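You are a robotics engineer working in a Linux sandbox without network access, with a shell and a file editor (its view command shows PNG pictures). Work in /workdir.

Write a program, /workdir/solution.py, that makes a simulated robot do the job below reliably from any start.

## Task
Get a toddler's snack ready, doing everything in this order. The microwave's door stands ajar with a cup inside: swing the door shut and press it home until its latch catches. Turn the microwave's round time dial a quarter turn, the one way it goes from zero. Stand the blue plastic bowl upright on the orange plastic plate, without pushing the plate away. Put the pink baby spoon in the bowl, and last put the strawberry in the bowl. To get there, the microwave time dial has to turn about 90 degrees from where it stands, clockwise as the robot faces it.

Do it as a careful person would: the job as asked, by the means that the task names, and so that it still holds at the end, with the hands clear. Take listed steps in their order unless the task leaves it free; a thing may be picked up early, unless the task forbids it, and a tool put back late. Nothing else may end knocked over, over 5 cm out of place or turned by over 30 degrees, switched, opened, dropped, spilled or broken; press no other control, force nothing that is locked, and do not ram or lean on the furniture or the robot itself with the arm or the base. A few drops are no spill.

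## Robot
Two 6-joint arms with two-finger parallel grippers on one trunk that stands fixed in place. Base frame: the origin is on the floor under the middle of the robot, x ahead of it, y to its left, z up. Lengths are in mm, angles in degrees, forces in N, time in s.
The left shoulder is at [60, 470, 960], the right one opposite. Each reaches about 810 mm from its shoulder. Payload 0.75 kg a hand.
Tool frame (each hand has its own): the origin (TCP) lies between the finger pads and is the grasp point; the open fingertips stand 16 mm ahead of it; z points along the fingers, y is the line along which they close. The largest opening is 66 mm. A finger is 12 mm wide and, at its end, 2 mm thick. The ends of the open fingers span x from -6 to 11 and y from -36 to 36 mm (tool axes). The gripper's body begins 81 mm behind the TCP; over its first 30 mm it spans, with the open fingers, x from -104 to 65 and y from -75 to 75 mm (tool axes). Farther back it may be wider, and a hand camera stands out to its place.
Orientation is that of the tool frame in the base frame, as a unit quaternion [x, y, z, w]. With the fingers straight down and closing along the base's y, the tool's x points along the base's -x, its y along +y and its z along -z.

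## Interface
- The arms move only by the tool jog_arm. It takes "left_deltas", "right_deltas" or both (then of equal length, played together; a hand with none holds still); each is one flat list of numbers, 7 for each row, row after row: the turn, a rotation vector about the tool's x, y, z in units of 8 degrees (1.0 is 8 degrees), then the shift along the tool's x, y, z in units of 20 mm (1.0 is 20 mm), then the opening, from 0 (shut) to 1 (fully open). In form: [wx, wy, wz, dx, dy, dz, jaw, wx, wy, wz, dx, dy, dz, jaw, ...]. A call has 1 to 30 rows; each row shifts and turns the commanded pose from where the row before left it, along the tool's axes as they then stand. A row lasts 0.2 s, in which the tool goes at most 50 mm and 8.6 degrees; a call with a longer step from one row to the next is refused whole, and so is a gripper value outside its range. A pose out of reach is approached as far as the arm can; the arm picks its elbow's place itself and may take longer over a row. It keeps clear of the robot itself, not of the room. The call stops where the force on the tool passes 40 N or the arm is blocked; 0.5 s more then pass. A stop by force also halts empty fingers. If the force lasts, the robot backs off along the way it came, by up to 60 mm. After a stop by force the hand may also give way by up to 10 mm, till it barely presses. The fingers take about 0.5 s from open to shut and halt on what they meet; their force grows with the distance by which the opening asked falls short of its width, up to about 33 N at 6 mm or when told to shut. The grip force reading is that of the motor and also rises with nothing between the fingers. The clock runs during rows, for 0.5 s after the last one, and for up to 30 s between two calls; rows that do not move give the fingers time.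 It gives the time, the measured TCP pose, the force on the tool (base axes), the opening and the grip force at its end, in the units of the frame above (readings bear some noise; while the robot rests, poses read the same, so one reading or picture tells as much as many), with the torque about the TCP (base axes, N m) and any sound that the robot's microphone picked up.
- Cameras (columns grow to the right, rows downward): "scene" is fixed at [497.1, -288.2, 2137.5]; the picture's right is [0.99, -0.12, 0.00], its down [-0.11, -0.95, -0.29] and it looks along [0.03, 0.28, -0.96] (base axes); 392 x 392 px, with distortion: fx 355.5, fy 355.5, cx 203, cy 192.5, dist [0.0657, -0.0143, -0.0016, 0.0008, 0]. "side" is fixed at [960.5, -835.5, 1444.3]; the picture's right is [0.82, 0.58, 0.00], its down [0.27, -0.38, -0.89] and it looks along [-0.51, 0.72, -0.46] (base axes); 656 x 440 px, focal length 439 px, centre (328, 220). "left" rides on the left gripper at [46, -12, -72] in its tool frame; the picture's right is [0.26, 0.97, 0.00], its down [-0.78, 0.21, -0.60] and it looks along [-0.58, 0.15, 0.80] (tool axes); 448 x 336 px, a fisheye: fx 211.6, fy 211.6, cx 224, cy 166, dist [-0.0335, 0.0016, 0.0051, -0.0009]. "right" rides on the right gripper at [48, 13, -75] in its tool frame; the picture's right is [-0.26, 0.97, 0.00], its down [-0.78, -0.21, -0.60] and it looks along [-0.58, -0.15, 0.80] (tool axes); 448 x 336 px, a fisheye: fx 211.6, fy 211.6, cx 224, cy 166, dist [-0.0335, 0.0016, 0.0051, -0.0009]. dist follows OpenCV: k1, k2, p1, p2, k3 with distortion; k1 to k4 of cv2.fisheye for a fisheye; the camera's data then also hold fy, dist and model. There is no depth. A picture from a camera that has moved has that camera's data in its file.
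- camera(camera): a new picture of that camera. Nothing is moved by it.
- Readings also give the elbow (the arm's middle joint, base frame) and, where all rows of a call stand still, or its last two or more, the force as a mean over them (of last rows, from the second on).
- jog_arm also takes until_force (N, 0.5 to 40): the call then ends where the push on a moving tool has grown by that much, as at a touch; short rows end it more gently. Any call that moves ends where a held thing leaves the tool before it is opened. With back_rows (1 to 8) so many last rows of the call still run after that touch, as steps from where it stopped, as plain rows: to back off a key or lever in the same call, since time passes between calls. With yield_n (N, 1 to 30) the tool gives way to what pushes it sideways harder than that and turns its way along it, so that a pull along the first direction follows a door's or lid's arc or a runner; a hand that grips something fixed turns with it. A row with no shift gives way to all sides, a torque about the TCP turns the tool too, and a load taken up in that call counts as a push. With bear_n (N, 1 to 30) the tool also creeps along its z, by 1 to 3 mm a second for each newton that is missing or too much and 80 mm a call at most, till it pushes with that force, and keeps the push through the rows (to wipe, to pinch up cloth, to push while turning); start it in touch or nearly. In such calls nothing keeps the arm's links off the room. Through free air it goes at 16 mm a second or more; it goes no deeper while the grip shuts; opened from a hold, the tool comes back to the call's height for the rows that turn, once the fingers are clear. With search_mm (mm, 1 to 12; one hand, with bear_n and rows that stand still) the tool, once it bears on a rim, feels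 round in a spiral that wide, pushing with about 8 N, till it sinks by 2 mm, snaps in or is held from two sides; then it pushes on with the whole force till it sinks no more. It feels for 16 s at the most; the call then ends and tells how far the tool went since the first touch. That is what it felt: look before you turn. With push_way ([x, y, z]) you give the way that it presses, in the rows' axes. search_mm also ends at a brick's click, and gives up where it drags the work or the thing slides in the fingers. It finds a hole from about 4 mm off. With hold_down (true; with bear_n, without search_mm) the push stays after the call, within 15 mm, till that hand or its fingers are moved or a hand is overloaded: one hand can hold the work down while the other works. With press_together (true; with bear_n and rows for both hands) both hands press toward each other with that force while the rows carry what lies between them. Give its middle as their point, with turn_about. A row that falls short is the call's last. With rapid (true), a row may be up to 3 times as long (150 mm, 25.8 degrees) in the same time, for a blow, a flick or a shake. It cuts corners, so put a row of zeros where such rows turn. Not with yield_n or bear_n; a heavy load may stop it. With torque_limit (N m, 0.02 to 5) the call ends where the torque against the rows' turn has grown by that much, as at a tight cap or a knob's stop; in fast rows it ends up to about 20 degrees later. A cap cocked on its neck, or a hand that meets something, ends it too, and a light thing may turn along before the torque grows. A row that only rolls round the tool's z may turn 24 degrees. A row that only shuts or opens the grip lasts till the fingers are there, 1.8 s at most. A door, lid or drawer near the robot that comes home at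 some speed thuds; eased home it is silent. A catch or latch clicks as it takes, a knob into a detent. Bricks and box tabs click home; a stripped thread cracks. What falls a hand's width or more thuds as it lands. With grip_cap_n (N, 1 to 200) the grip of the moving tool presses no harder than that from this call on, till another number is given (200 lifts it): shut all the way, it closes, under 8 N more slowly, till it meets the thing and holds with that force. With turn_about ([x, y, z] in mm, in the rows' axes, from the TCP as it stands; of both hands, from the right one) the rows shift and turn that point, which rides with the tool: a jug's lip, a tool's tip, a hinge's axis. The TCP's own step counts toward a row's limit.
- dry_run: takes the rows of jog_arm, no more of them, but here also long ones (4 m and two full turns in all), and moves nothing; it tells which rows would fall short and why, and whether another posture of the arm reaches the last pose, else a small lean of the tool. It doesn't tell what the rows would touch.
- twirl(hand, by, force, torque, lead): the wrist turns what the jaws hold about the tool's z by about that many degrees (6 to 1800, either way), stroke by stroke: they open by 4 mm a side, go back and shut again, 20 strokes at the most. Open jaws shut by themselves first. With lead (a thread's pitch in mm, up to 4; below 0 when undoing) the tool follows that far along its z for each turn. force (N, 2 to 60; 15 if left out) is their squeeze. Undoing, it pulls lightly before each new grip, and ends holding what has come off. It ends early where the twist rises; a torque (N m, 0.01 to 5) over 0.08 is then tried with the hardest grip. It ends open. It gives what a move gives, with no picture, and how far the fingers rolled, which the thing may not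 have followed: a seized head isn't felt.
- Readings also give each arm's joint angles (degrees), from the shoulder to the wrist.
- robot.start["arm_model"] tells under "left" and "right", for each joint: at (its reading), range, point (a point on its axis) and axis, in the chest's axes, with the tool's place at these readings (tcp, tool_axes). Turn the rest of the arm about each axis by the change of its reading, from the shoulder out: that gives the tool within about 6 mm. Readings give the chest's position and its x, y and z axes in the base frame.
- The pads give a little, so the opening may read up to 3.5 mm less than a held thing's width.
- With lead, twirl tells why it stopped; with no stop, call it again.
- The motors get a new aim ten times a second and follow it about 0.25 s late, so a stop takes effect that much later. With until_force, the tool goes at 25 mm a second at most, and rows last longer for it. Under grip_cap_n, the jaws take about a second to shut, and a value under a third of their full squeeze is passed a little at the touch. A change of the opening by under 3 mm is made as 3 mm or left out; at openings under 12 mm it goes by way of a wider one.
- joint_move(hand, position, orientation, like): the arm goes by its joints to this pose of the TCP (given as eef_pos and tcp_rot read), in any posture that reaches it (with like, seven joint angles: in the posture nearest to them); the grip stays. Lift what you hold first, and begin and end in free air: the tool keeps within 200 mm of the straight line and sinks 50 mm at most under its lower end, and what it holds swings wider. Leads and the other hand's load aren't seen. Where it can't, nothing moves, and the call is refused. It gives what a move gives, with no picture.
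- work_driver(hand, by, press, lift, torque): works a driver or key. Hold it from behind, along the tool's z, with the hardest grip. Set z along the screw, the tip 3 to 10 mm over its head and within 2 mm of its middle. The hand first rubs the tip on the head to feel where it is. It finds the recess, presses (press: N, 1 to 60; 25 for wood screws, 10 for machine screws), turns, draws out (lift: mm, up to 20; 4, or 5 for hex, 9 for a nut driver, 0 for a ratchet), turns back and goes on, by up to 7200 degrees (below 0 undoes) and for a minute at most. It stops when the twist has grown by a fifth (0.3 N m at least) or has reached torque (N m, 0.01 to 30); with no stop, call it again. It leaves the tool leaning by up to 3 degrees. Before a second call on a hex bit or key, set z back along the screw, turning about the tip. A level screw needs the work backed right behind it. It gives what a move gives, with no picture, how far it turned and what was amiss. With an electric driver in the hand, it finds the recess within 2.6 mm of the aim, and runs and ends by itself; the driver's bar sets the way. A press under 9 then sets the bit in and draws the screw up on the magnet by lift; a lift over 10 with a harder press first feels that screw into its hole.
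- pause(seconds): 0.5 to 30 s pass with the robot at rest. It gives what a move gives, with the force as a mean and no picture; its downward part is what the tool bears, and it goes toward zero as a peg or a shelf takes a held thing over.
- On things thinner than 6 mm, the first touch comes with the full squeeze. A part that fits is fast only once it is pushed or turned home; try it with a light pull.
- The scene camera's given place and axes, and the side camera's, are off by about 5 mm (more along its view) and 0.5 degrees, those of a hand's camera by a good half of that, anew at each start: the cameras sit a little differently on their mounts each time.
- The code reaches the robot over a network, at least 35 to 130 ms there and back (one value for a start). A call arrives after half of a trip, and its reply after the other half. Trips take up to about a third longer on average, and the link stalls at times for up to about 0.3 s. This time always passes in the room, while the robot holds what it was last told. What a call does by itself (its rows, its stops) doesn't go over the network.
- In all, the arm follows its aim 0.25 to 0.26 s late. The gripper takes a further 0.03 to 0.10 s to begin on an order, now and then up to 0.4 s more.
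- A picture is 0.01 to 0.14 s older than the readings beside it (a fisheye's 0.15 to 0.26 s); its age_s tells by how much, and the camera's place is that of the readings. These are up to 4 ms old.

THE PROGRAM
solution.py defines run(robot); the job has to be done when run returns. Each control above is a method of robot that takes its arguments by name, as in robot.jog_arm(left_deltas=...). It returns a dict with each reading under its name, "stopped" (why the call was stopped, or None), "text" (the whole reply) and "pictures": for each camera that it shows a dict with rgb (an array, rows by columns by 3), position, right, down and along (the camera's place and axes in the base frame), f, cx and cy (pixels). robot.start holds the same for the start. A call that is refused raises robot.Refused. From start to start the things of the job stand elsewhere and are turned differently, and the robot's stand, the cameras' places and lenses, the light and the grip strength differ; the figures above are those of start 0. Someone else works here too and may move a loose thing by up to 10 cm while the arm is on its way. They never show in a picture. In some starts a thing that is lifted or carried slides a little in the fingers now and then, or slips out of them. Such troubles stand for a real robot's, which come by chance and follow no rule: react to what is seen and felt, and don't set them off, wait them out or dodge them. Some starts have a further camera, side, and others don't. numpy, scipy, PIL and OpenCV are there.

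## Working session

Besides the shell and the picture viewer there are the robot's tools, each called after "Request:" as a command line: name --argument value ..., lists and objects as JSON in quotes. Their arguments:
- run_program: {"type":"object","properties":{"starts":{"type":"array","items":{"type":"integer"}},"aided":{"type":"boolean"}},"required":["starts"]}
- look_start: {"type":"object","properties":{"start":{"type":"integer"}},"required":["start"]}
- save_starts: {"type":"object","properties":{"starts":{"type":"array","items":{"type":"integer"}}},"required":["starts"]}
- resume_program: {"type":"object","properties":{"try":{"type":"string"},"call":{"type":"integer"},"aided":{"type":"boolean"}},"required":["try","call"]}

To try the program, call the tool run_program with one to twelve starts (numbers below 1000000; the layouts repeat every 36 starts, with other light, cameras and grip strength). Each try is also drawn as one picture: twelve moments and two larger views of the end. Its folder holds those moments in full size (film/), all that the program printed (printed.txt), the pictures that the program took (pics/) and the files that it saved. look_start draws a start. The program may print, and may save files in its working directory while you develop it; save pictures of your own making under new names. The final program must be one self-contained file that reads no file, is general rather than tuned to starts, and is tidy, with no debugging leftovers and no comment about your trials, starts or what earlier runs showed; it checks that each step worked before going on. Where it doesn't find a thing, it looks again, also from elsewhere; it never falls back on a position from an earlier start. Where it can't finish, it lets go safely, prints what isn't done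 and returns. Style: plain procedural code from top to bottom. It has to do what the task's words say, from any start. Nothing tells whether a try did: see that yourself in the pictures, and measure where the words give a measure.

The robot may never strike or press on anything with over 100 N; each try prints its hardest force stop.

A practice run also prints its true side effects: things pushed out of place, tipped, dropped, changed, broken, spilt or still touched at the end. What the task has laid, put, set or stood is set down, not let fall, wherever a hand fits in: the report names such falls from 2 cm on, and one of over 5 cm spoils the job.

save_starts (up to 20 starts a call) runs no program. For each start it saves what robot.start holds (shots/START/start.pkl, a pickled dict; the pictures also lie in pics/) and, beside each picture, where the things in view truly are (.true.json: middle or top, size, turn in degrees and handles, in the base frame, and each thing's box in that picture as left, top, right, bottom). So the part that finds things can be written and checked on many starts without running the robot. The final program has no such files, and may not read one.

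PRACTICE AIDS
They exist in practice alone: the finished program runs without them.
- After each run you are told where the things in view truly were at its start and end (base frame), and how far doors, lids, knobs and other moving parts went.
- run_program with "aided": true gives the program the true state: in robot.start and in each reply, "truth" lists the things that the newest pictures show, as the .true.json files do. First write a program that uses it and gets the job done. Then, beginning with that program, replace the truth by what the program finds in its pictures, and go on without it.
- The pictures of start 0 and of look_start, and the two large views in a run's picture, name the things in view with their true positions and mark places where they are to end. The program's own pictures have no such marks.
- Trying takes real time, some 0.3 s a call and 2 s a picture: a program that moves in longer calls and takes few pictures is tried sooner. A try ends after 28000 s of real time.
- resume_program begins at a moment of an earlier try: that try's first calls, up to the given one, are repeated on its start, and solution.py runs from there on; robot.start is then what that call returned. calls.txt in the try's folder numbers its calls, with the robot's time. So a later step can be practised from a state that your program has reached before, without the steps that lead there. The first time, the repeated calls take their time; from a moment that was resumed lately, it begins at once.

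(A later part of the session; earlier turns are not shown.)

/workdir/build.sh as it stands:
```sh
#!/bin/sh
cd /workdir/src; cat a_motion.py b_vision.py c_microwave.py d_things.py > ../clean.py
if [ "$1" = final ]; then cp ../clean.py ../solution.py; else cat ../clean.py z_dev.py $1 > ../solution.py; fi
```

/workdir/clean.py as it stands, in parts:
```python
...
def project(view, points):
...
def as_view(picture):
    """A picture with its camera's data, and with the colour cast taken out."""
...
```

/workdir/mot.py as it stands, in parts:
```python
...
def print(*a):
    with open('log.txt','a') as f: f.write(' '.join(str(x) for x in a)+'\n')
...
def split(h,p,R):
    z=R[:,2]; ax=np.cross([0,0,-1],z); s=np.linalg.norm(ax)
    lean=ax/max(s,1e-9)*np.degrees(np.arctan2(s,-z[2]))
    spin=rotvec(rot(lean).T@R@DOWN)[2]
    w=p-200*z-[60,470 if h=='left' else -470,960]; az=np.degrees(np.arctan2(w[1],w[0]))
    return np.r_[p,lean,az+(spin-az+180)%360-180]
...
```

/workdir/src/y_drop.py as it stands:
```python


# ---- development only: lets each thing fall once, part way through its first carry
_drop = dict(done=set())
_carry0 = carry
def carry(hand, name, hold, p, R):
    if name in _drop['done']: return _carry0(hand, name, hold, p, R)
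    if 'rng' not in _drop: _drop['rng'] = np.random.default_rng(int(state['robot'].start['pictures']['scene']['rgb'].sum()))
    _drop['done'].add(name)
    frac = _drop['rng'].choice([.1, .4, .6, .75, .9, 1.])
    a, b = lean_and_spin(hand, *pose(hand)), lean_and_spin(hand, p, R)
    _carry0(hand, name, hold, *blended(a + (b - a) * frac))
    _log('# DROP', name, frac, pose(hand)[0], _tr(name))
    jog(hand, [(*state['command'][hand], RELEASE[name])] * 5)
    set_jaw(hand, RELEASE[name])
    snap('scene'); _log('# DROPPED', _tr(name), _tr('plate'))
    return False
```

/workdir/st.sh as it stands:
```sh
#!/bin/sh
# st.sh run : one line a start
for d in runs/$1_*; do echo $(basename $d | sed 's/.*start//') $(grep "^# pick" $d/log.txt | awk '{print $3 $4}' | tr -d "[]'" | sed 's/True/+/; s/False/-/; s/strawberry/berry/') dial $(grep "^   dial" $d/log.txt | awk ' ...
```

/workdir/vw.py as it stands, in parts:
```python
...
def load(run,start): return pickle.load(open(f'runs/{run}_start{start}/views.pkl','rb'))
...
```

Request:
run_program --starts '[138503,47,169006,412414]' --aided true

```text
start 138503: the program ran to its end; ended at 389 s after 285 calls; force stops 0; side effects: none; picture: runs/023_start138503/film.png
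truly, at the start (base frame, mm): microwave door middle [617.0, 556.0, 1067.0], turned to 30.0 degrees (shut 0.0, open 88.0); microwave time dial middle [698.0, 300.0, 1033.0], turned to 0.0 degrees (shut 0.0, open 240.0); plastic bowl middle [615.0, -84.0, 938.0], turned 74.0 degrees; plastic plate middle [596.0, 116.0, 926.0], turned -9.0 degrees; baby spoon middle [551.0, -285.0, 919.0], turned -23.0 degrees; plastic bowl top [615.0, -84.0, 920.0], turned 74.0 degrees; strawberry middle [540.0, 280.0, 931.0], turned -90.0 degrees; corner cupboard middle door middle [497.0, 979.0, 1112.0], turned to 0.0 degrees (shut 0.0, open 100.0)
truly, at the end (base frame, mm): microwave door middle [717.0, 534.0, 1067.0], turned to 0.0 degrees (shut 0.0, open 88.0); microwave time dial middle [698.0, 300.0, 1033.0], turned to 91.5 degrees (shut 0.0, open 240.0); plastic bowl middle [601.0, 124.0, 944.0], turned 107.0 degrees; plastic plate middle [596.0, 116.0, 926.0], turned -9.0 degrees; baby spoon middle [568.0, 136.0, 959.0], turned -127.0 degrees; plastic bowl top [601.0, 124.0, 926.0], turned 107.0 degrees; strawberry middle [621.0, 125.0, 942.0], turned -99.0 degrees
truly, parts that move: microwave door turns from 0 (shut) to 88 (open) degrees: 30 at the start, 0 to 30 on the way, 0 at the end; microwave time dial turns from 0 (shut) to 240 (open) degrees: 0 at the start, 0 to 91.5 on the way, 91.5 at the end; corner cupboard middle door turns from 0 (shut) to 100 (open) degrees: 0 at the start, 0 to 0 on the way, 0 at the end; microwave start key slides from 0 (shut) to 2 (open) mm: -0 at the start, -0 to -0 on the way, -0 at the end; microwave 3 minute key slides from 0 (shut) to 2 (open) mm: -0 at the start, -0 to -0 on the way, -0 at the end; microwave 6 minute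 key slides from 0 (shut) to 2 (open) mm: -0 at the start, -0 to -0 on the way, -0 at the end; microwave 2 minute key slides from 0 (shut) to 2 (open) mm: -0 at the start, -0 to -0 on the way, -0 at the end; microwave 5 minute key slides from 0 (shut) to 2 (open) mm: -0 at the start, -0 to -0 on the way, -0 at the end
The snack is ready.

start 47: the program ran to its end; ended at 363 s after 281 calls; force stops 0; side effects: none; picture: runs/023_start47/film.png
truly, at the start (base frame, mm): microwave door middle [617.0, 556.0, 1067.0], turned to 30.0 degrees (shut 0.0, open 88.0); microwave time dial middle [698.0, 300.0, 1033.0], turned to 0.0 degrees (shut 0.0, open 240.0); plastic bowl middle [615.0, -84.0, 938.0], turned 74.0 degrees; plastic plate middle [596.0, 116.0, 926.0], turned -9.0 degrees; baby spoon middle [551.0, -285.0, 919.0], turned -23.0 degrees; plastic bowl top [615.0, -84.0, 920.0], turned 74.0 degrees; strawberry middle [540.0, 280.0, 931.0], turned -90.0 degrees; corner cupboard middle door middle [497.0, 979.0, 1112.0], turned to 0.0 degrees (shut 0.0, open 100.0)
truly, at the end (base frame, mm): microwave door middle [717.0, 534.0, 1067.0], turned to 0.0 degrees (shut 0.0, open 88.0); microwave time dial middle [698.0, 300.0, 1033.0], turned to 89.9 degrees (shut 0.0, open 240.0); plastic bowl middle [599.0, 119.0, 944.0], turned 86.0 degrees; plastic plate middle [596.0, 116.0, 926.0], turned -9.0 degrees; baby spoon middle [563.0, 127.0, 960.0], turned -118.0 degrees; plastic bowl top [599.0, 119.0, 926.0], turned 86.0 degrees; strawberry middle [613.0, 128.0, 942.0], turned -122.0 degrees
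truly, parts that move: microwave door turns from 0 (shut) to 88 (open) degrees: 30 at the start, 0 to 30 on the way, 0 at the end; microwave time dial turns from 0 (shut) to 240 (open) degrees: 0 at the start, 0 to 89.9 on the way, 89.9 at the end; corner cupboard middle door turns from 0 (shut) to 100 (open) degrees: 0 at the start, 0 to 0 on the way, 0 at the end; microwave start key slides from 0 (shut) to 2 (open) mm: -0 at the start, -0 to -0 on the way, -0 at the end; microwave 3 minute key slides from 0 (shut) to 2 (open) mm: -0 at the start, -0 to -0 on the way, -0 at the end; microwave 6 minute key slides from 0 (shut) to 2 (open) mm: -0 at the start, -0 to -0 on the way, -0 at the end; microwave 2 minute key slides from 0 (shut) to 2 (open) mm: -0 at the start, -0 to -0 on the way, -0 at the end; microwave 5 minute key slides from 0 (shut) to 2 (open) mm: -0 at the start, -0 to -0 on the way, -0 at the end
The snack is ready.

start 169006: the program ran to its end; ended at 378 s after 277 calls; force stops 0; side effects: none; picture: runs/023_start169006/film.png
truly, at the start (base frame, mm): microwave door middle [617.0, 556.0, 1067.0], turned to 30.0 degrees (shut 0.0, open 88.0); microwave time dial middle [698.0, 300.0, 1033.0], turned to 0.0 degrees (shut 0.0, open 240.0); plastic bowl middle [686.0, -141.0, 938.0], turned 30.0 degrees; plastic plate middle [609.0, 64.0, 926.0], turned -178.0 degrees; baby spoon middle [620.0, -360.0, 919.0], turned -140.0 degrees; plastic bowl top [686.0, -141.0, 920.0], turned 30.0 degrees; strawberry middle [540.0, 280.0, 931.0], turned -90.0 degrees; corner cupboard middle door middle [497.0, 979.0, 1112.0], turned to 0.0 degrees (shut 0.0, open 100.0)
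truly, at the end (base frame, mm): microwave door middle [717.0, 534.0, 1067.0], turned to 0.0 degrees (shut 0.0, open 88.0); microwave time dial middle [698.0, 300.0, 1033.0], turned to 88.4 degrees (shut 0.0, open 240.0); plastic bowl middle [618.0, 62.0, 944.0], turned 82.0 degrees; plastic plate middle [609.0, 64.0, 926.0], turned -178.0 degrees; baby spoon middle [592.0, 82.0, 958.0], turned -118.0 degrees; plastic bowl top [618.0, 62.0, 926.0], turned 82.0 degrees; strawberry middle [619.0, 37.0, 944.0], turned -63.0 degrees
truly, parts that move: microwave door turns from 0 (shut) to 88 (open) degrees: 30 at the start, 0 to 30 on the way, 0 at the end; microwave time dial turns from 0 (shut) to 240 (open) degrees: 0 at the start, 0 to 88.4 on the way, 88.4 at the end; corner cupboard middle door turns from 0 (shut) to 100 (open) degrees: 0 at the start, 0 to 0 on the way, 0 at the end; microwave 3 minute key slides from 0 (shut) to 2 (open) mm: -0 at the start, -0 to -0 on the way, -0 at the end; microwave 6 minute key slides from 0 (shut) to 2 (open) mm: -0 at the start, -0 to -0 on the way, -0 at the end; microwave 2 minute key slides from 0 (shut) to 2 (open) mm: -0 at the start, -0 to -0 on the way, -0 at the end; microwave 5 minute key slides from 0 (shut) to 2 (open) mm: -0 at the start, -0 to -0 on the way, -0 at the end; microwave 1 minute key slides from 0 (shut) to 2 (open) mm: -0 at the start, -0 to -0 on the way, -0 at the end
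The snack is ready.

start 412414: the program ran to its end; ended at 433 s after 332 calls; force stops 0; side effects: none; picture: runs/023_start412414/film.png
truly, at the start (base frame, mm): microwave door middle [667.0, 506.0, 1067.0], turned to 30.0 degrees (shut 0.0, open 88.0); microwave time dial middle [748.0, 250.0, 1033.0], turned to 0.0 degrees (shut 0.0, open 240.0); plastic bowl middle [672.0, -123.0, 938.0], turned -80.0 degrees; plastic plate middle [635.0, 83.0, 926.0], turned -6.0 degrees; baby spoon middle [668.0, -328.0, 919.0], turned -133.0 degrees; plastic bowl top [672.0, -123.0, 920.0], turned -80.0 degrees; strawberry middle [590.0, 230.0, 931.0], turned -90.0 degrees; corner cupboard middle door middle [547.0, 929.0, 1112.0], turned to 0.0 degrees (shut 0.0, open 100.0)
truly, at the end (base frame, mm): microwave door middle [767.0, 484.0, 1067.0], turned to 0.0 degrees (shut 0.0, open 88.0); microwave time dial middle [748.0, 250.0, 1033.0], turned to 90.6 degrees (shut 0.0, open 240.0); plastic bowl middle [633.0, 80.0, 944.0], turned -62.0 degrees; plastic plate middle [635.0, 83.0, 926.0], turned -6.0 degrees; baby spoon middle [606.0, 97.0, 959.0], turned -117.0 degrees; plastic bowl top [633.0, 80.0, 926.0], turned -62.0 degrees; strawberry middle [632.0, 58.0, 944.0], turned -160.0 degrees
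truly, parts that move: microwave door turns from 0 (shut) to 88 (open) degrees: 30 at the start, 0 to 30 on the way, 0 at the end; microwave time dial turns from 0 (shut) to 240 (open) degrees: 0 at the start, 0 to 90.6 on the way, 90.6 at the end; corner cupboard middle door turns from 0 (shut) to 100 (open) degrees: 0 at the start, 0 to 0 on the way, 0 at the end; microwave 3 minute key slides from 0 (shut) to 2 (open) mm: -0 at the start, -0 to -0 on the way, -0 at the end; microwave 6 minute key slides from 0 (shut) to 2 (open) mm: -0 at the start, -0 to -0 on the way, -0 at the end; microwave 2 minute key slides from 0 (shut) to 2 (open) mm: -0 at the start, -0 to -0 on the way, -0 at the end; microwave 5 minute key slides from 0 (shut) to 2 (open) mm: -0 at the start, -0 to -0 on the way, -0 at the end; microwave 1 minute key slides from 0 (shut) to 2 (open) mm: -0 at the start, -0 to -0 on the way, -0 at the end
The snack is ready.
```

```bash
cd /workdir && ./st.sh 023; for d in runs/023_*; do awk -v d=$d '/touch_down/ {t=1; next} t&&/ reach /{print d, "no-touch branch:", $0} {t=0}' $d/log.txt | cut -c1-140; grep -A14 "before release.*Tspoon" $d/log.txt | grep "release.*Tspoon" | tail -2 | cut -c1-90; done; ./build.sh y_drop.py; tail -3 solution.py
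```

```text
138503 bowl+ bowl+ spoon+ spoon+ berry+ dial -1 89 door -0.3 none 223 226 stops off 9
169006 bowl+ bowl+ spoon+ spoon+ berry+ dial 1 85 door -0.5 none 170 stops off 8
412414 bowl+ bowl+ bowl+ spoon+ spoon+ berry+ dial 0 88 door -0.5 none 223 stops off 5
47 bowl+ bowl+ spoon+ spoon+ berry+ dial 1 89 door -0.4 none 224 stops off 6
   before release 231 Tspoon=[577.0, 133.0, 972.0] yaw -118.0 tilt 18 z[946.0, 998.0] Tbow
   after release 238 Tspoon=[572.0, 135.0, 958.0] yaw -117.0 tilt 30 z[919.0, 996.0] Tbowl
   before release 224 Tspoon=[583.0, 87.0, 972.0] yaw -120.0 tilt 14 z[951.0, 993.0] Tbowl
   after release 231 Tspoon=[587.0, 84.0, 957.0] yaw -123.0 tilt 29 z[919.0, 996.0] Tbowl=
   before release 277 Tspoon=[600.0, 102.0, 971.0] yaw -119.0 tilt 13 z[951.0, 990.0] Tbow
   after release 284 Tspoon=[606.0, 100.0, 958.0] yaw -118.0 tilt 29 z[920.0, 996.0] Tbowl
   before release 229 Tspoon=[577.0, 131.0, 976.0] yaw -118.0 tilt 13 z[956.0, 996.0] Tbow
   after release 236 Tspoon=[572.0, 134.0, 957.0] yaw -118.0 tilt 30 z[918.0, 997.0] Tbowl
    set_jaw(hand, RELEASE[name])
    snap('scene'); _log('# DROPPED', _tr(name), _tr('plate'))
    return False
```

Request:
run_program --starts '[3,26,45,84,92]' --aided true

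```text
start 3: the program ran to its end; ended at 332 s after 247 calls; force stops 0; side effects: strawberry on the floor; picture: runs/024_start3/film.png
truly, at the start (base frame, mm): microwave door middle [617.0, 456.0, 1067.0], turned to 30.0 degrees (shut 0.0, open 88.0); microwave time dial middle [698.0, 200.0, 1033.0], turned to 0.0 degrees (shut 0.0, open 240.0); plastic bowl middle [546.0, -168.0, 938.0], turned 17.0 degrees; plastic plate middle [558.0, 19.0, 926.0], turned 89.0 degrees; baby spoon middle [703.0, -392.0, 919.0], turned -38.0 degrees; plastic bowl top [546.0, -168.0, 920.0], turned 17.0 degrees; strawberry middle [540.0, 180.0, 931.0], turned -90.0 degrees; corner cupboard middle door middle [497.0, 879.0, 1112.0], turned to 0.0 degrees (shut 0.0, open 100.0)
truly, at the end (base frame, mm): microwave door middle [717.0, 434.0, 1067.0], turned to 0.0 degrees (shut 0.0, open 88.0); microwave time dial middle [698.0, 200.0, 1033.0], turned to 90.9 degrees (shut 0.0, open 240.0); plastic bowl middle [552.0, 19.0, 944.0], turned 21.0 degrees; plastic plate middle [558.0, 19.0, 926.0], turned 89.0 degrees; baby spoon middle [529.0, 0.0, 958.0], turned -45.0 degrees; plastic bowl top [552.0, 19.0, 926.0], turned 21.0 degrees
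truly, parts that move: microwave door turns from 0 (shut) to 88 (open) degrees: 30 at the start, 0 to 30 on the way, 0 at the end; microwave time dial turns from 0 (shut) to 240 (open) degrees: 0 at the start, 0 to 90.9 on the way, 90.9 at the end; corner cupboard middle door turns from 0 (shut) to 100 (open) degrees: 0 at the start, 0 to 0 on the way, 0 at the end; microwave 3 minute key slides from 0 (shut) to 2 (open) mm: -0 at the start, -0 to -0 on the way, -0 at the end; microwave 2 minute key slides from 0 (shut) to 2 (open) mm: -0 at the start, -0 to -0 on the way, -0 at the end; microwave 6 minute key slides from 0 (shut) to 2 (open) mm: -0 at the start, -0 to -0 on the way, -0 at the end; microwave 5 minute key slides from 0 (shut) to 2 (open) mm: -0 at the start, -0 to -0 on the way, -0 at the end; microwave 1 minute key slides from 0 (shut) to 2 (open) mm: -0 at the start, -0 to -0 on the way, -0 at the end
Not done: put the strawberry in the bowl.

start 26: the program ran to its end; ended at 355 s after 254 calls; force stops 0; side effects: strawberry was dropped, not set down; strawberry was let fall 6 cm into its place; picture: runs/024_start26/film.png
truly, at the start (base frame, mm): microwave door middle [617.0, 456.0, 1067.0], turned to 30.0 degrees (shut 0.0, open 88.0); microwave time dial middle [698.0, 200.0, 1033.0], turned to 0.0 degrees (shut 0.0, open 240.0); plastic bowl middle [651.0, -223.0, 938.0], turned 14.0 degrees; plastic plate middle [524.0, -6.0, 926.0], turned -180.0 degrees; baby spoon middle [476.0, -406.0, 919.0], turned -6.0 degrees; plastic bowl top [651.0, -223.0, 920.0], turned 14.0 degrees; strawberry middle [540.0, 180.0, 931.0], turned -90.0 degrees; corner cupboard middle door middle [497.0, 879.0, 1112.0], turned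 to 0.0 degrees (shut 0.0, open 100.0)
truly, at the end (base frame, mm): microwave door middle [717.0, 434.0, 1067.0], turned to 0.0 degrees (shut 0.0, open 88.0); microwave time dial middle [698.0, 200.0, 1033.0], turned to 89.2 degrees (shut 0.0, open 240.0); plastic bowl middle [538.0, -23.0, 944.0], turned 55.0 degrees; plastic plate middle [524.0, -6.0, 926.0], turned -180.0 degrees; baby spoon middle [551.0, 3.0, 957.0], turned -30.0 degrees; plastic bowl top [538.0, -23.0, 926.0], turned 55.0 degrees; strawberry middle [484.0, 10.0, 933.0], turned -35.0 degrees
truly, parts that move: microwave door turns from 0 (shut) to 88 (open) degrees: 30 at the start, 0 to 30 on the way, 0 at the end; microwave time dial turns from 0 (shut) to 240 (open) degrees: 0 at the start, 0 to 89.2 on the way, 89.2 at the end; corner cupboard middle door turns from 0 (shut) to 100 (open) degrees: 0 at the start, 0 to 0 on the way, 0 at the end; microwave 3 minute key slides from 0 (shut) to 2 (open) mm: -0 at the start, -0 to -0 on the way, -0 at the end; microwave 6 minute key slides from 0 (shut) to 2 (open) mm: -0 at the start, -0 to -0 on the way, -0 at the end; microwave 2 minute key slides from 0 (shut) to 2 (open) mm: -0 at the start, -0 to -0 on the way, -0 at the end; microwave 5 minute key slides from 0 (shut) to 2 (open) mm: -0 at the start, -0 to -0 on the way, -0 at the end; microwave 1 minute key slides from 0 (shut) to 2 (open) mm: -0 at the start, -0 to -0 on the way, -0 at the end
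Not done: put the strawberry in the bowl.

start 45: the program ran to its end; ended at 342 s after 255 calls; force stops 1, the hardest at 40 N; side effects: strawberry was dropped, not set down; strawberry was let fall 9 cm into its place; picture: runs/024_start45/film.png
truly, at the start (base frame, mm): microwave door middle [617.0, 556.0, 1067.0], turned to 30.0 degrees (shut 0.0, open 88.0); microwave time dial middle [698.0, 300.0, 1033.0], turned to 0.0 degrees (shut 0.0, open 240.0); plastic bowl middle [554.0, -83.0, 938.0], turned 90.0 degrees; plastic plate middle [580.0, 96.0, 926.0], turned -90.0 degrees; baby spoon middle [565.0, -323.0, 919.0], turned 78.0 degrees; plastic bowl top [554.0, -83.0, 920.0], turned 90.0 degrees; strawberry middle [540.0, 280.0, 931.0], turned -90.0 degrees; corner cupboard middle door middle [497.0, 979.0, 1112.0], turned to 0.0 degrees (shut 0.0, open 100.0)
truly, at the end (base frame, mm): microwave door middle [717.0, 534.0, 1067.0], turned to 0.0 degrees (shut 0.0, open 88.0); microwave time dial middle [698.0, 300.0, 1033.0], turned to 89.3 degrees (shut 0.0, open 240.0); plastic bowl middle [585.0, 83.0, 944.0], turned 84.0 degrees; plastic plate middle [580.0, 96.0, 926.0], turned -90.0 degrees; baby spoon middle [559.0, 97.0, 957.0], turned -118.0 degrees; plastic bowl top [585.0, 83.0, 926.0], turned 84.0 degrees; strawberry middle [577.0, 141.0, 933.0], turned 133.0 degrees
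truly, parts that move: microwave door turns from 0 (shut) to 88 (open) degrees: 30 at the start, 0 to 30 on the way, 0 at the end; microwave time dial turns from 0 (shut) to 240 (open) degrees: 0 at the start, 0 to 89.3 on the way, 89.3 at the end; corner cupboard middle door turns from 0 (shut) to 100 (open) degrees: 0 at the start, 0 to 0 on the way, 0 at the end; microwave 3 minute key slides from 0 (shut) to 2 (open) mm: -0 at the start, -0 to -0 on the way, -0 at the end; microwave 6 minute key slides from 0 (shut) to 2 (open) mm: -0 at the start, -0 to -0 on the way, -0 at the end; microwave 2 minute key slides from 0 (shut) to 2 (open) mm: -0 at the start, -0 to -0 on the way, -0 at the end; microwave 5 minute key slides from 0 (shut) to 2 (open) mm: -0 at the start, -0 to -0 on the way, -0 at the end; microwave 1 minute key slides from 0 (shut) to 2 (open) mm: -0 at the start, -0 to -0 on the way, -0 at the end
Not done: put the strawberry in the bowl.

start 84: the program ran to its end; ended at 326 s after 229 calls; force stops 0; side effects: plastic bowl was let fall 3 cm into its place; picture: runs/024_start84/film.png
truly, at the start (base frame, mm): microwave door middle [617.0, 356.0, 1067.0], turned to 30.0 degrees (shut 0.0, open 88.0); microwave time dial middle [698.0, 100.0, 1033.0], turned to 0.0 degrees (shut 0.0, open 240.0); plastic bowl middle [556.0, -284.0, 938.0], turned -70.0 degrees; plastic plate middle [572.0, -81.0, 926.0], turned -76.0 degrees; baby spoon middle [627.0, -457.0, 919.0], turned 129.0 degrees; plastic bowl top [556.0, -284.0, 920.0], turned -70.0 degrees; strawberry middle [540.0, 80.0, 931.0], turned -90.0 degrees; corner cupboard middle door middle [497.0, 779.0, 1112.0], turned to -0.0 degrees (shut 0.0, open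 100.0)
truly, at the end (base frame, mm): microwave door middle [717.0, 334.0, 1067.0], turned to 0.0 degrees (shut 0.0, open 88.0); microwave time dial middle [698.0, 100.0, 1033.0], turned to 89.0 degrees (shut 0.0, open 240.0); plastic bowl middle [568.0, -97.0, 944.0], turned -23.0 degrees; plastic plate middle [572.0, -81.0, 926.0], turned -76.0 degrees; baby spoon middle [600.0, -80.0, 961.0], turned 128.0 degrees; plastic bowl top [568.0, -97.0, 926.0], turned -23.0 degrees; strawberry middle [549.0, -119.0, 944.0], turned -82.0 degrees; corner cupboard middle door middle [497.0, 779.0, 1112.0], turned to -0.0 degrees (shut 0.0, open 100.0)
truly, parts that move: microwave door turns from 0 (shut) to 88 (open) degrees: 30 at the start, 0 to 30 on the way, 0 at the end; microwave time dial turns from 0 (shut) to 240 (open) degrees: 0 at the start, 0 to 89 on the way, 89 at the end; corner cupboard middle door turns from 0 (shut) to 100 (open) degrees: -0 at the start, -0 to -0 on the way, -0 at the end; microwave 2 minute key slides from 0 (shut) to 2 (open) mm: -0 at the start, -0 to -0 on the way, -0 at the end; microwave 3 minute key slides from 0 (shut) to 2 (open) mm: -0 at the start, -0 to -0 on the way, -0 at the end; microwave 6 minute key slides from 0 (shut) to 2 (open) mm: -0 at the start, -0 to -0 on the way, -0 at the end; microwave start key slides from 0 (shut) to 2 (open) mm: -0 at the start, -0 to -0 on the way, -0 at the end; microwave 1 minute key slides from 0 (shut) to 2 (open) mm: -0 at the start, -0 to -0 on the way, -0 at the end
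The snack is ready.

start 92: the program ran to its end; ended at 383 s after 298 calls; force stops 1, the hardest at 40 N; side effects: none; picture: runs/024_start92/film.png
truly, at the start (base frame, mm): microwave door middle [617.0, 306.0, 1067.0], turned to 30.0 degrees (shut 0.0, open 88.0); microwave time dial middle [698.0, 50.0, 1033.0], turned to 0.0 degrees (shut 0.0, open 240.0); plastic bowl middle [680.0, -414.0, 938.0], turned 82.0 degrees; plastic plate middle [591.0, -224.0, 926.0], turned 86.0 degrees; baby spoon middle [495.0, -400.0, 919.0], turned -137.0 degrees; plastic bowl top [680.0, -414.0, 920.0], turned 82.0 degrees; strawberry middle [540.0, 30.0, 931.0], turned -90.0 degrees; corner cupboard middle door middle [497.0, 729.0, 1112.0], turned to 0.0 degrees (shut 0.0, open 100.0)
truly, at the end (base frame, mm): microwave door middle [717.0, 284.0, 1067.0], turned to 0.0 degrees (shut 0.0, open 88.0); microwave time dial middle [698.0, 50.0, 1033.0], turned to 89.9 degrees (shut 0.0, open 240.0); plastic bowl middle [596.0, -222.0, 944.0], turned 106.0 degrees; plastic plate middle [592.0, -223.0, 926.0], turned 86.0 degrees; baby spoon middle [621.0, -207.0, 957.0], turned 121.0 degrees; plastic bowl top [596.0, -222.0, 926.0], turned 106.0 degrees; strawberry middle [568.0, -130.0, 927.0], turned 129.0 degrees; corner cupboard middle door middle [497.0, 729.0, 1112.0], turned to 0.0 degrees (shut 0.0, open 100.0)
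truly, parts that move: microwave door turns from 0 (shut) to 88 (open) degrees: 30 at the start, 0 to 30 on the way, 0 at the end; microwave time dial turns from 0 (shut) to 240 (open) degrees: 0 at the start, 0 to 89.9 on the way, 89.9 at the end; corner cupboard middle door turns from 0 (shut) to 100 (open) degrees: 0 at the start, 0 to 0 on the way, 0 at the end; microwave 1 minute key slides from 0 (shut) to 2 (open) mm: -0 at the start, -0 to -0 on the way, -0 at the end; microwave 4 minute key slides from 0 (shut) to 2 (open) mm: -0 at the start, -0 to -0 on the way, -0 at the end; microwave 2 minute key slides from 0 (shut) to 2 (open) mm: -0 at the start, -0 to -0 on the way, -0 at the end; microwave 5 minute key slides from 0 (shut) to 2 (open) mm: -0 at the start, -0 to -0 on the way, -0 at the end; microwave 3 minute key slides from 0 (shut) to 2 (open) mm: -0 at the start, -0 to -0 on the way, -0 at the end
Not done: put the strawberry in the bowl.
```

```bash
cd /workdir && ./build.sh final; for s in 3 26 45 92; do echo == $s; n=$(grep -n "# DROP strawberry" runs/024_start$s/log.txt | cut -d: -f1); tail -n +$n runs/024_start$s/log.txt | grep -v "^      \.\|jaw\|area" | sed -e 's/array//g; s/  */ /g; s/\[ /[/g' | cut -c1-175 | head -14; done; python3 - <<'EOF'
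import cv2,glob,numpy as np,json
from clean import *
T=[]
for s,c in ((26,(510,0,930)),(45,(580,110,930)),(92,(580,-170,930))):
    f=sorted(glob.glob(f'runs/024_start{s}/pics/*_scene.png'))[-1]; j=json.load(open(f[:-3]+'json')); im=cv2.imread(f); j['rgb']=im[...,::-1]
    u=project(as_view(j),np.array(c,float)); T.append(cv2.resize(cv2.getRectSubPix(im,(90,90),tuple(map(float,u))),(360,360),interpolation=cv2.INTER_CUBIC))
cv2.imwrite('pics/drop3.png',np.hstack(T))
EOF
```

```text
== 3
# DROP strawberry 0.6 [541. 102.4 993.1] Tstrawberry=[534.0, 105.0, 999.0] yaw -88.0 tilt 0 z[983.0, 1016.0]
 !! 224 jog_arm ['heard: thud, thud, thud'] 
 !! 225 jog_arm ['heard: thud'] 
# DROPPED Tstrawberry=[-499.0, 1034.0, 14.0] yaw -145.0 tilt 96 z[-8.0, 36.0] Tplate=[558.0, 19.0, 926.0] yaw 89.0 tilt 0 z[915.0, 937.0]
 locate 229 plate fixed (([562.1, 21.3, 918.2]), 137, ([0., 0., 0.])) Tplate=[558.0, 19.0, 926.0] yaw 89.0 tilt 0 z[915.0, 937.0] 0.1
 locate 229 bowl fixed (([554.8, 19.5, 924.5]), 105, ([-0., -0., 0.])) Tbowl=[552.0, 19.0, 944.0] yaw 21.0 tilt 0 z[921.0, 967.0] 0.1
# served 2 off 7 shift [-9.5 8.9 16.5] counter 918 call 230 t 305.6
 locate 231 strawberry fixed None Tstrawberry=[-499.0, 1034.0, 14.0] yaw -145.0 tilt 96 z[-8.0, 36.0] 0.0
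 locate 232 strawberry fixed None Tstrawberry=[-499.0, 1034.0, 14.0] yaw -145.0 tilt 96 z[-8.0, 36.0] 0.0
 locate 234 strawberry hand None Tstrawberry=[-499.0, 1034.0, 14.0] yaw -145.0 tilt 96 z[-8.0, 36.0] 0.0
 locate 237 strawberry hand None Tstrawberry=[-499.0, 1034.0, 14.0] yaw -145.0 tilt 96 z[-8.0, 36.0] 0.0
 locate 240 strawberry hand None Tstrawberry=[-499.0, 1034.0, 14.0] yaw -145.0 tilt 96 z[-8.0, 36.0] 0.0
 locate 243 strawberry hand None Tstrawberry=[-499.0, 1034.0, 14.0] yaw -145.0 tilt 96 z[-8.0, 36.0] 0.0
 locate 246 strawberry hand None Tstrawberry=[-499.0, 1034.0, 14.0] yaw -145.0 tilt 96 z[-8.0, 36.0] 0.0
== 26
# DROP strawberry 0.6 [513.5 66.2 985.1] Tstrawberry=[507.0, 75.0, 998.0] yaw -99.0 tilt 1 z[982.0, 1015.0]
# DROPPED Tstrawberry=[484.0, 10.0, 933.0] yaw -35.0 tilt 118 z[910.0, 956.0] Tplate=[524.0, -6.0, 926.0] yaw -180.0 tilt 0 z[915.0, 937.0]
 locate 235 plate fixed (([529.3, -8.7, 910.1]), 3, ([-0., 0., 0.])) Tplate=[524.0, -6.0, 926.0] yaw -180.0 tilt 0 z[915.0, 937.0] 0.1
 locate 235 bowl fixed (([541. , -24.4, 916.7]), 45, ([0., 0., 0.])) Tbowl=[538.0, -23.0, 944.0] yaw 55.0 tilt 0 z[921.0, 967.0] 0.1
# served 2 off 20 shift [4.9 -1.4 -13.9] counter 910 call 236 t 327.1
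 locate 237 strawberry fixed None Tstrawberry=[484.0, 10.0, 933.0] yaw -35.0 tilt 118 z[910.0, 956.0] 0.1
 locate 238 strawberry fixed None Tstrawberry=[484.0, 10.0, 933.0] yaw -35.0 tilt 118 z[910.0, 956.0] 0.1
 locate 240 strawberry hand None Tstrawberry=[484.0, 10.0, 933.0] yaw -35.0 tilt 118 z[910.0, 956.0] 0.0
 locate 244 strawberry hand None Tstrawberry=[484.0, 10.0, 933.0] yaw -35.0 tilt 118 z[910.0, 956.0] 0.0
 locate 247 strawberry hand None Tstrawberry=[484.0, 10.0, 933.0] yaw -35.0 tilt 118 z[910.0, 956.0] 0.0
 locate 250 strawberry hand None Tstrawberry=[484.0, 10.0, 933.0] yaw -35.0 tilt 118 z[910.0, 956.0] 0.0
 locate 253 strawberry hand None Tstrawberry=[484.0, 10.0, 933.0] yaw -35.0 tilt 118 z[910.0, 956.0] 0.0
== 45
# DROP strawberry 0.9 [573.7 136.8 1012.2] Tstrawberry=[567.0, 149.0, 1020.0] yaw -104.0 tilt 1 z[1003.0, 1037.0]
# DROPPED Tstrawberry=[577.0, 141.0, 933.0] yaw 133.0 tilt 118 z[910.0, 956.0] Tplate=[580.0, 96.0, 926.0] yaw -90.0 tilt 0 z[915.0, 937.0]
 locate 237 plate fixed (([582.6, 92.3, 914.7]), 28, ([-0., 0., 0.])) Tplate=[580.0, 96.0, 926.0] yaw -90.0 tilt 0 z[915.0, 937.0] 0.1
 locate 237 bowl fixed (([585.2, 79.4, 921. ]), -45, ([0., 0., 0.])) Tbowl=[585.0, 83.0, 944.0] yaw 84.0 tilt 0 z[921.0, 967.0] 0.1
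# served 2 off 13 shift [-13.1 0.1 -7.5] counter 915 call 238 t 315.6
 locate 239 strawberry fixed None Tstrawberry=[577.0, 141.0, 933.0] yaw 133.0 tilt 118 z[910.0, 956.0] 0.0
 locate 240 strawberry fixed None Tstrawberry=[577.0, 141.0, 933.0] yaw 133.0 tilt 118 z[910.0, 956.0] 0.0
 locate 242 strawberry hand None Tstrawberry=[577.0, 141.0, 933.0] yaw 133.0 tilt 118 z[910.0, 956.0] 0.0
 locate 245 strawberry hand None Tstrawberry=[577.0, 141.0, 933.0] yaw 133.0 tilt 118 z[910.0, 956.0] 0.0
 locate 248 strawberry hand None Tstrawberry=[577.0, 141.0, 933.0] yaw 133.0 tilt 118 z[910.0, 956.0] 0.0
 locate 251 strawberry hand None Tstrawberry=[577.0, 141.0, 933.0] yaw 133.0 tilt 118 z[910.0, 956.0] 0.0
 locate 254 strawberry hand None Tstrawberry=[577.0, 141.0, 933.0] yaw 133.0 tilt 118 z[910.0, 956.0] 0.0
== 92
# DROP strawberry 0.1 [552.4 1.3 958.3] Tstrawberry=[542.0, 0.0, 960.0] yaw -91.0 tilt 4 z[942.0, 978.0]
# DROPPED Tstrawberry=[568.0, -130.0, 927.0] yaw 129.0 tilt 119 z[906.0, 948.0] Tplate=[592.0, -223.0, 926.0] yaw 86.0 tilt 0 z[915.0, 937.0]
 locate 267 plate fixed (([598.8, -227.8, 919.5]), -20, ([-0., -0., 0.])) Tplate=[592.0, -223.0, 926.0] yaw 86.0 tilt 0 z[915.0, 937.0] 0.1
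 locate 267 bowl fixed (([602.3, -226.5, 925.4]), 45, ([0., 0., 0.])) Tbowl=[596.0, -222.0, 944.0] yaw 106.0 tilt 0 z[921.0, 967.0] 0.1
# served 2 off 4 shift [9.9 1.5 11.5] counter 919 call 268 t 370.2
 locate 269 strawberry fixed (([572.2, -130. , 918.8]), 15, ([0., 0., 0.])) Tstrawberry=[568.0, -130.0, 927.0] yaw 129.0 tilt 119 z[906.0, 948.0] 0.0
 plan_pick strawberry None 0.8
# pick ['strawberry'] False call 269 t 370.2
 locate 270 plate fixed (([598.8, -227.3, 919.6]), -20, ([-0., 0., 0.])) Tplate=[592.0, -223.0, 926.0] yaw 86.0 tilt 0 z[915.0, 937.0] 0.1
 locate 270 bowl fixed (([602.3, -226.4, 925.4]), 45, ([0., 0., 0.])) Tbowl=[596.0, -222.0, 944.0] yaw 106.0 tilt 0 z[921.0, 967.0] 0.1
# served 2 off 4 shift [9.9 1.5 11.5] counter 919 call 271 t 370.2
 locate 272 strawberry fixed (([572.2, -129.7, 918.9]), 15, ([0., 0., 0.])) Tstrawberry=[568.0, -130.0, 927.0] yaw 129.0 tilt 119 z[906.0, 948.0] 0.0
 plan_pick strawberry None 0.8
# pick ['strawberry'] False call 272 t 370.2
```

View /workdir/pics/drop3.png

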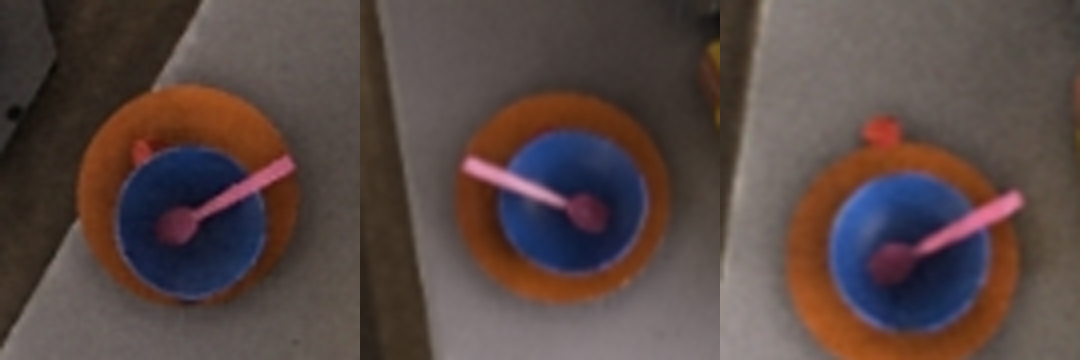

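```bash
cd /workdir && python3 - <<'EOF'
import glob,re
n=0;picks={}
for f in sorted(glob.glob('runs/0*/log.txt')):
    t=open(f).read()
    if '# DROP' in t or '# pick' not in t: continue
    n+=1
    for k in re.findall(r"# pick \['(\w+)'\] True",t): picks[k]=picks.get(k,0)+1
    for l in t.split('\n'):
        if '!!' in l and ('left the' in l or 'thud' in l or 'slip' in l or 'lost' in l): print(f[5:-8],l[:230])
print(n,'tries',picks)
EOF
n=$(grep -n "# pick \['strawberry'\]" runs/019_start196736/log.txt | head -1 | cut -d: -f1); tail -n +$((n-3)) runs/019_start196736/log.txt | head -22 | sed -e 's/array//g; s/  */ /g; s/\[ /[/g; s/J \[[^]]*\]//; s/F \[[^]]*\]//; s/err \[[^]]*\]//; s/b \[[^]]*\]//' | cut -c1-170
```

```text
013_start51    !! 38 jog_arm [] stopped in row 25 (left hand): the held thing left the tool; the commanded pose is now the measured one
019_start196736    !! 214 jog_arm [] stopped in row 4 (left hand): the held thing left the tool; the commanded pose is now the measured one
97 tries {'bowl': 153, 'spoon': 138, 'strawberry': 99}
 . 211 creep l [545.4 275. 921.1]   w 52.1  d 426  b[564.0, 105.0, 944.0] s[539.0, 122.0, 958.0] s[540.0, 280.0, 931.0]
 jaw 212 0 w 28.1 grip 2.7
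 . 213 reach l [545.7 274.1 944.7]   w 28.1  d 435  b[564.0, 105.0, 944.0] s[539.0, 122.0, 958.0] s[539.0, 282.0, 954.0]
# pick ['strawberry'] True call 213 t 292.4
 plan_put strawberry (([590.7, 105.2, 946.2]), 'tilt 35 toward -30', 'thing', ([22.9, 7.6, 19. ]), ([0., 0., 0.]), 'goal', 549)
 !! 214 jog_arm [] stopped in row 4 (left hand): the held thing left the tool; the commanded pose is now the measured one
 . 214 carry l [548.6 238.3 967.6]   w 5.9  d 460  b[564.0, 105.0, 944.0] s[539.0, 122.0, 958.0] s[534.0, 250.0, 931.0]
 jaw 215 39 w 38.9 grip 0.1
 . 216 travel l [546.9 239. 1039.4]   w 38.9  d 492  b[564.0, 105.0, 944.0] s[539.0, 122.0, 958.0] s[534.0, 250.0, 931.0]
 . 217 reach l [273.3 470. 1144.8]   w 66.0  d 455  b[564.0, 105.0, 944.0] s[539.0, 122.0, 958.0] s[534.0, 250.0, 931.0]
 locate 218 plate fixed (([566.3, 100.7, 913.4]), 44, ([-0., 0., 0.])) Tplate=[563.0, 107.0, 926.0] yaw -86.0 tilt 0 z[915.0, 937.0] 0.1
 locate 218 bowl fixed (([564.6, 99.2, 919.7]), -105, ([0., -0., 0.])) Tbowl=[564.0, 105.0, 944.0] yaw 90.0 tilt 0 z[921.0, 967.0] 0.1
 area spoon 1391
 area strawberry 0
# served 2 off 2 shift [-2.1 -12.7 -12.4] counter 913 call 219 t 301.1
 locate 220 strawberry fixed (([535.2, 244.7, 913. ]), 87, ([0., -0., 0.])) Tstrawberry=[534.0, 250.0, 931.0] yaw -100.0 tilt 0 z[915.0, 948.0] 0.1
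 plan_pick strawberry ('left', ([3.4, 0. , 7.5]), 'tilt 35 toward 0', ([538.2, 243. , 920.5]), 'tilt 35 toward -30', 432) 0.6
 . 221 reach l [504.9 263.5 1034.1]   w 66.0  d 450  b[564.0, 105.0, 944.0] s[539.0, 122.0, 958.0] s[534.0, 250.0, 931.0]
 locate 222 strawberry hand (([533.1, 247.6, 913. ]), 87, ([-0.6, 0.8, 0. ])) Tstrawberry=[534.0, 250.0, 931.0] yaw -100.0 tilt 0 z[915.0, 948.0] 0.1
 plan_pick strawberry ('left', ([3.4, 0. , 7.5]), 'tilt 35 toward 0', ([536. , 245.9, 920.5]), 'tilt 35 toward -30', 429) 0.6
 . 223 reach l [511.3 259.8 991.9]   w 66.0  d 430  b[564.0, 105.0, 944.0] s[539.0, 122.0, 958.0] s[534.0, 250.0, 931.0]
 . 224 reach l [510.6 261.1 985.4]   w 66.0  d 428  b[564.0, 105.0, 944.0] s[539.0, 122.0, 958.0] s[534.0, 250.0, 931.0]
```

```bash
cd /workdir && ./build.sh final && cmp clean.py solution.py && cp solution.py good_025.py && grep -c "_log\|_drop\|pickle\|truth\|open(" solution.py; md5sum solution.py
```

```text
0
55db47a19db1eea19c678116ed8fdf3a  solution.py
```

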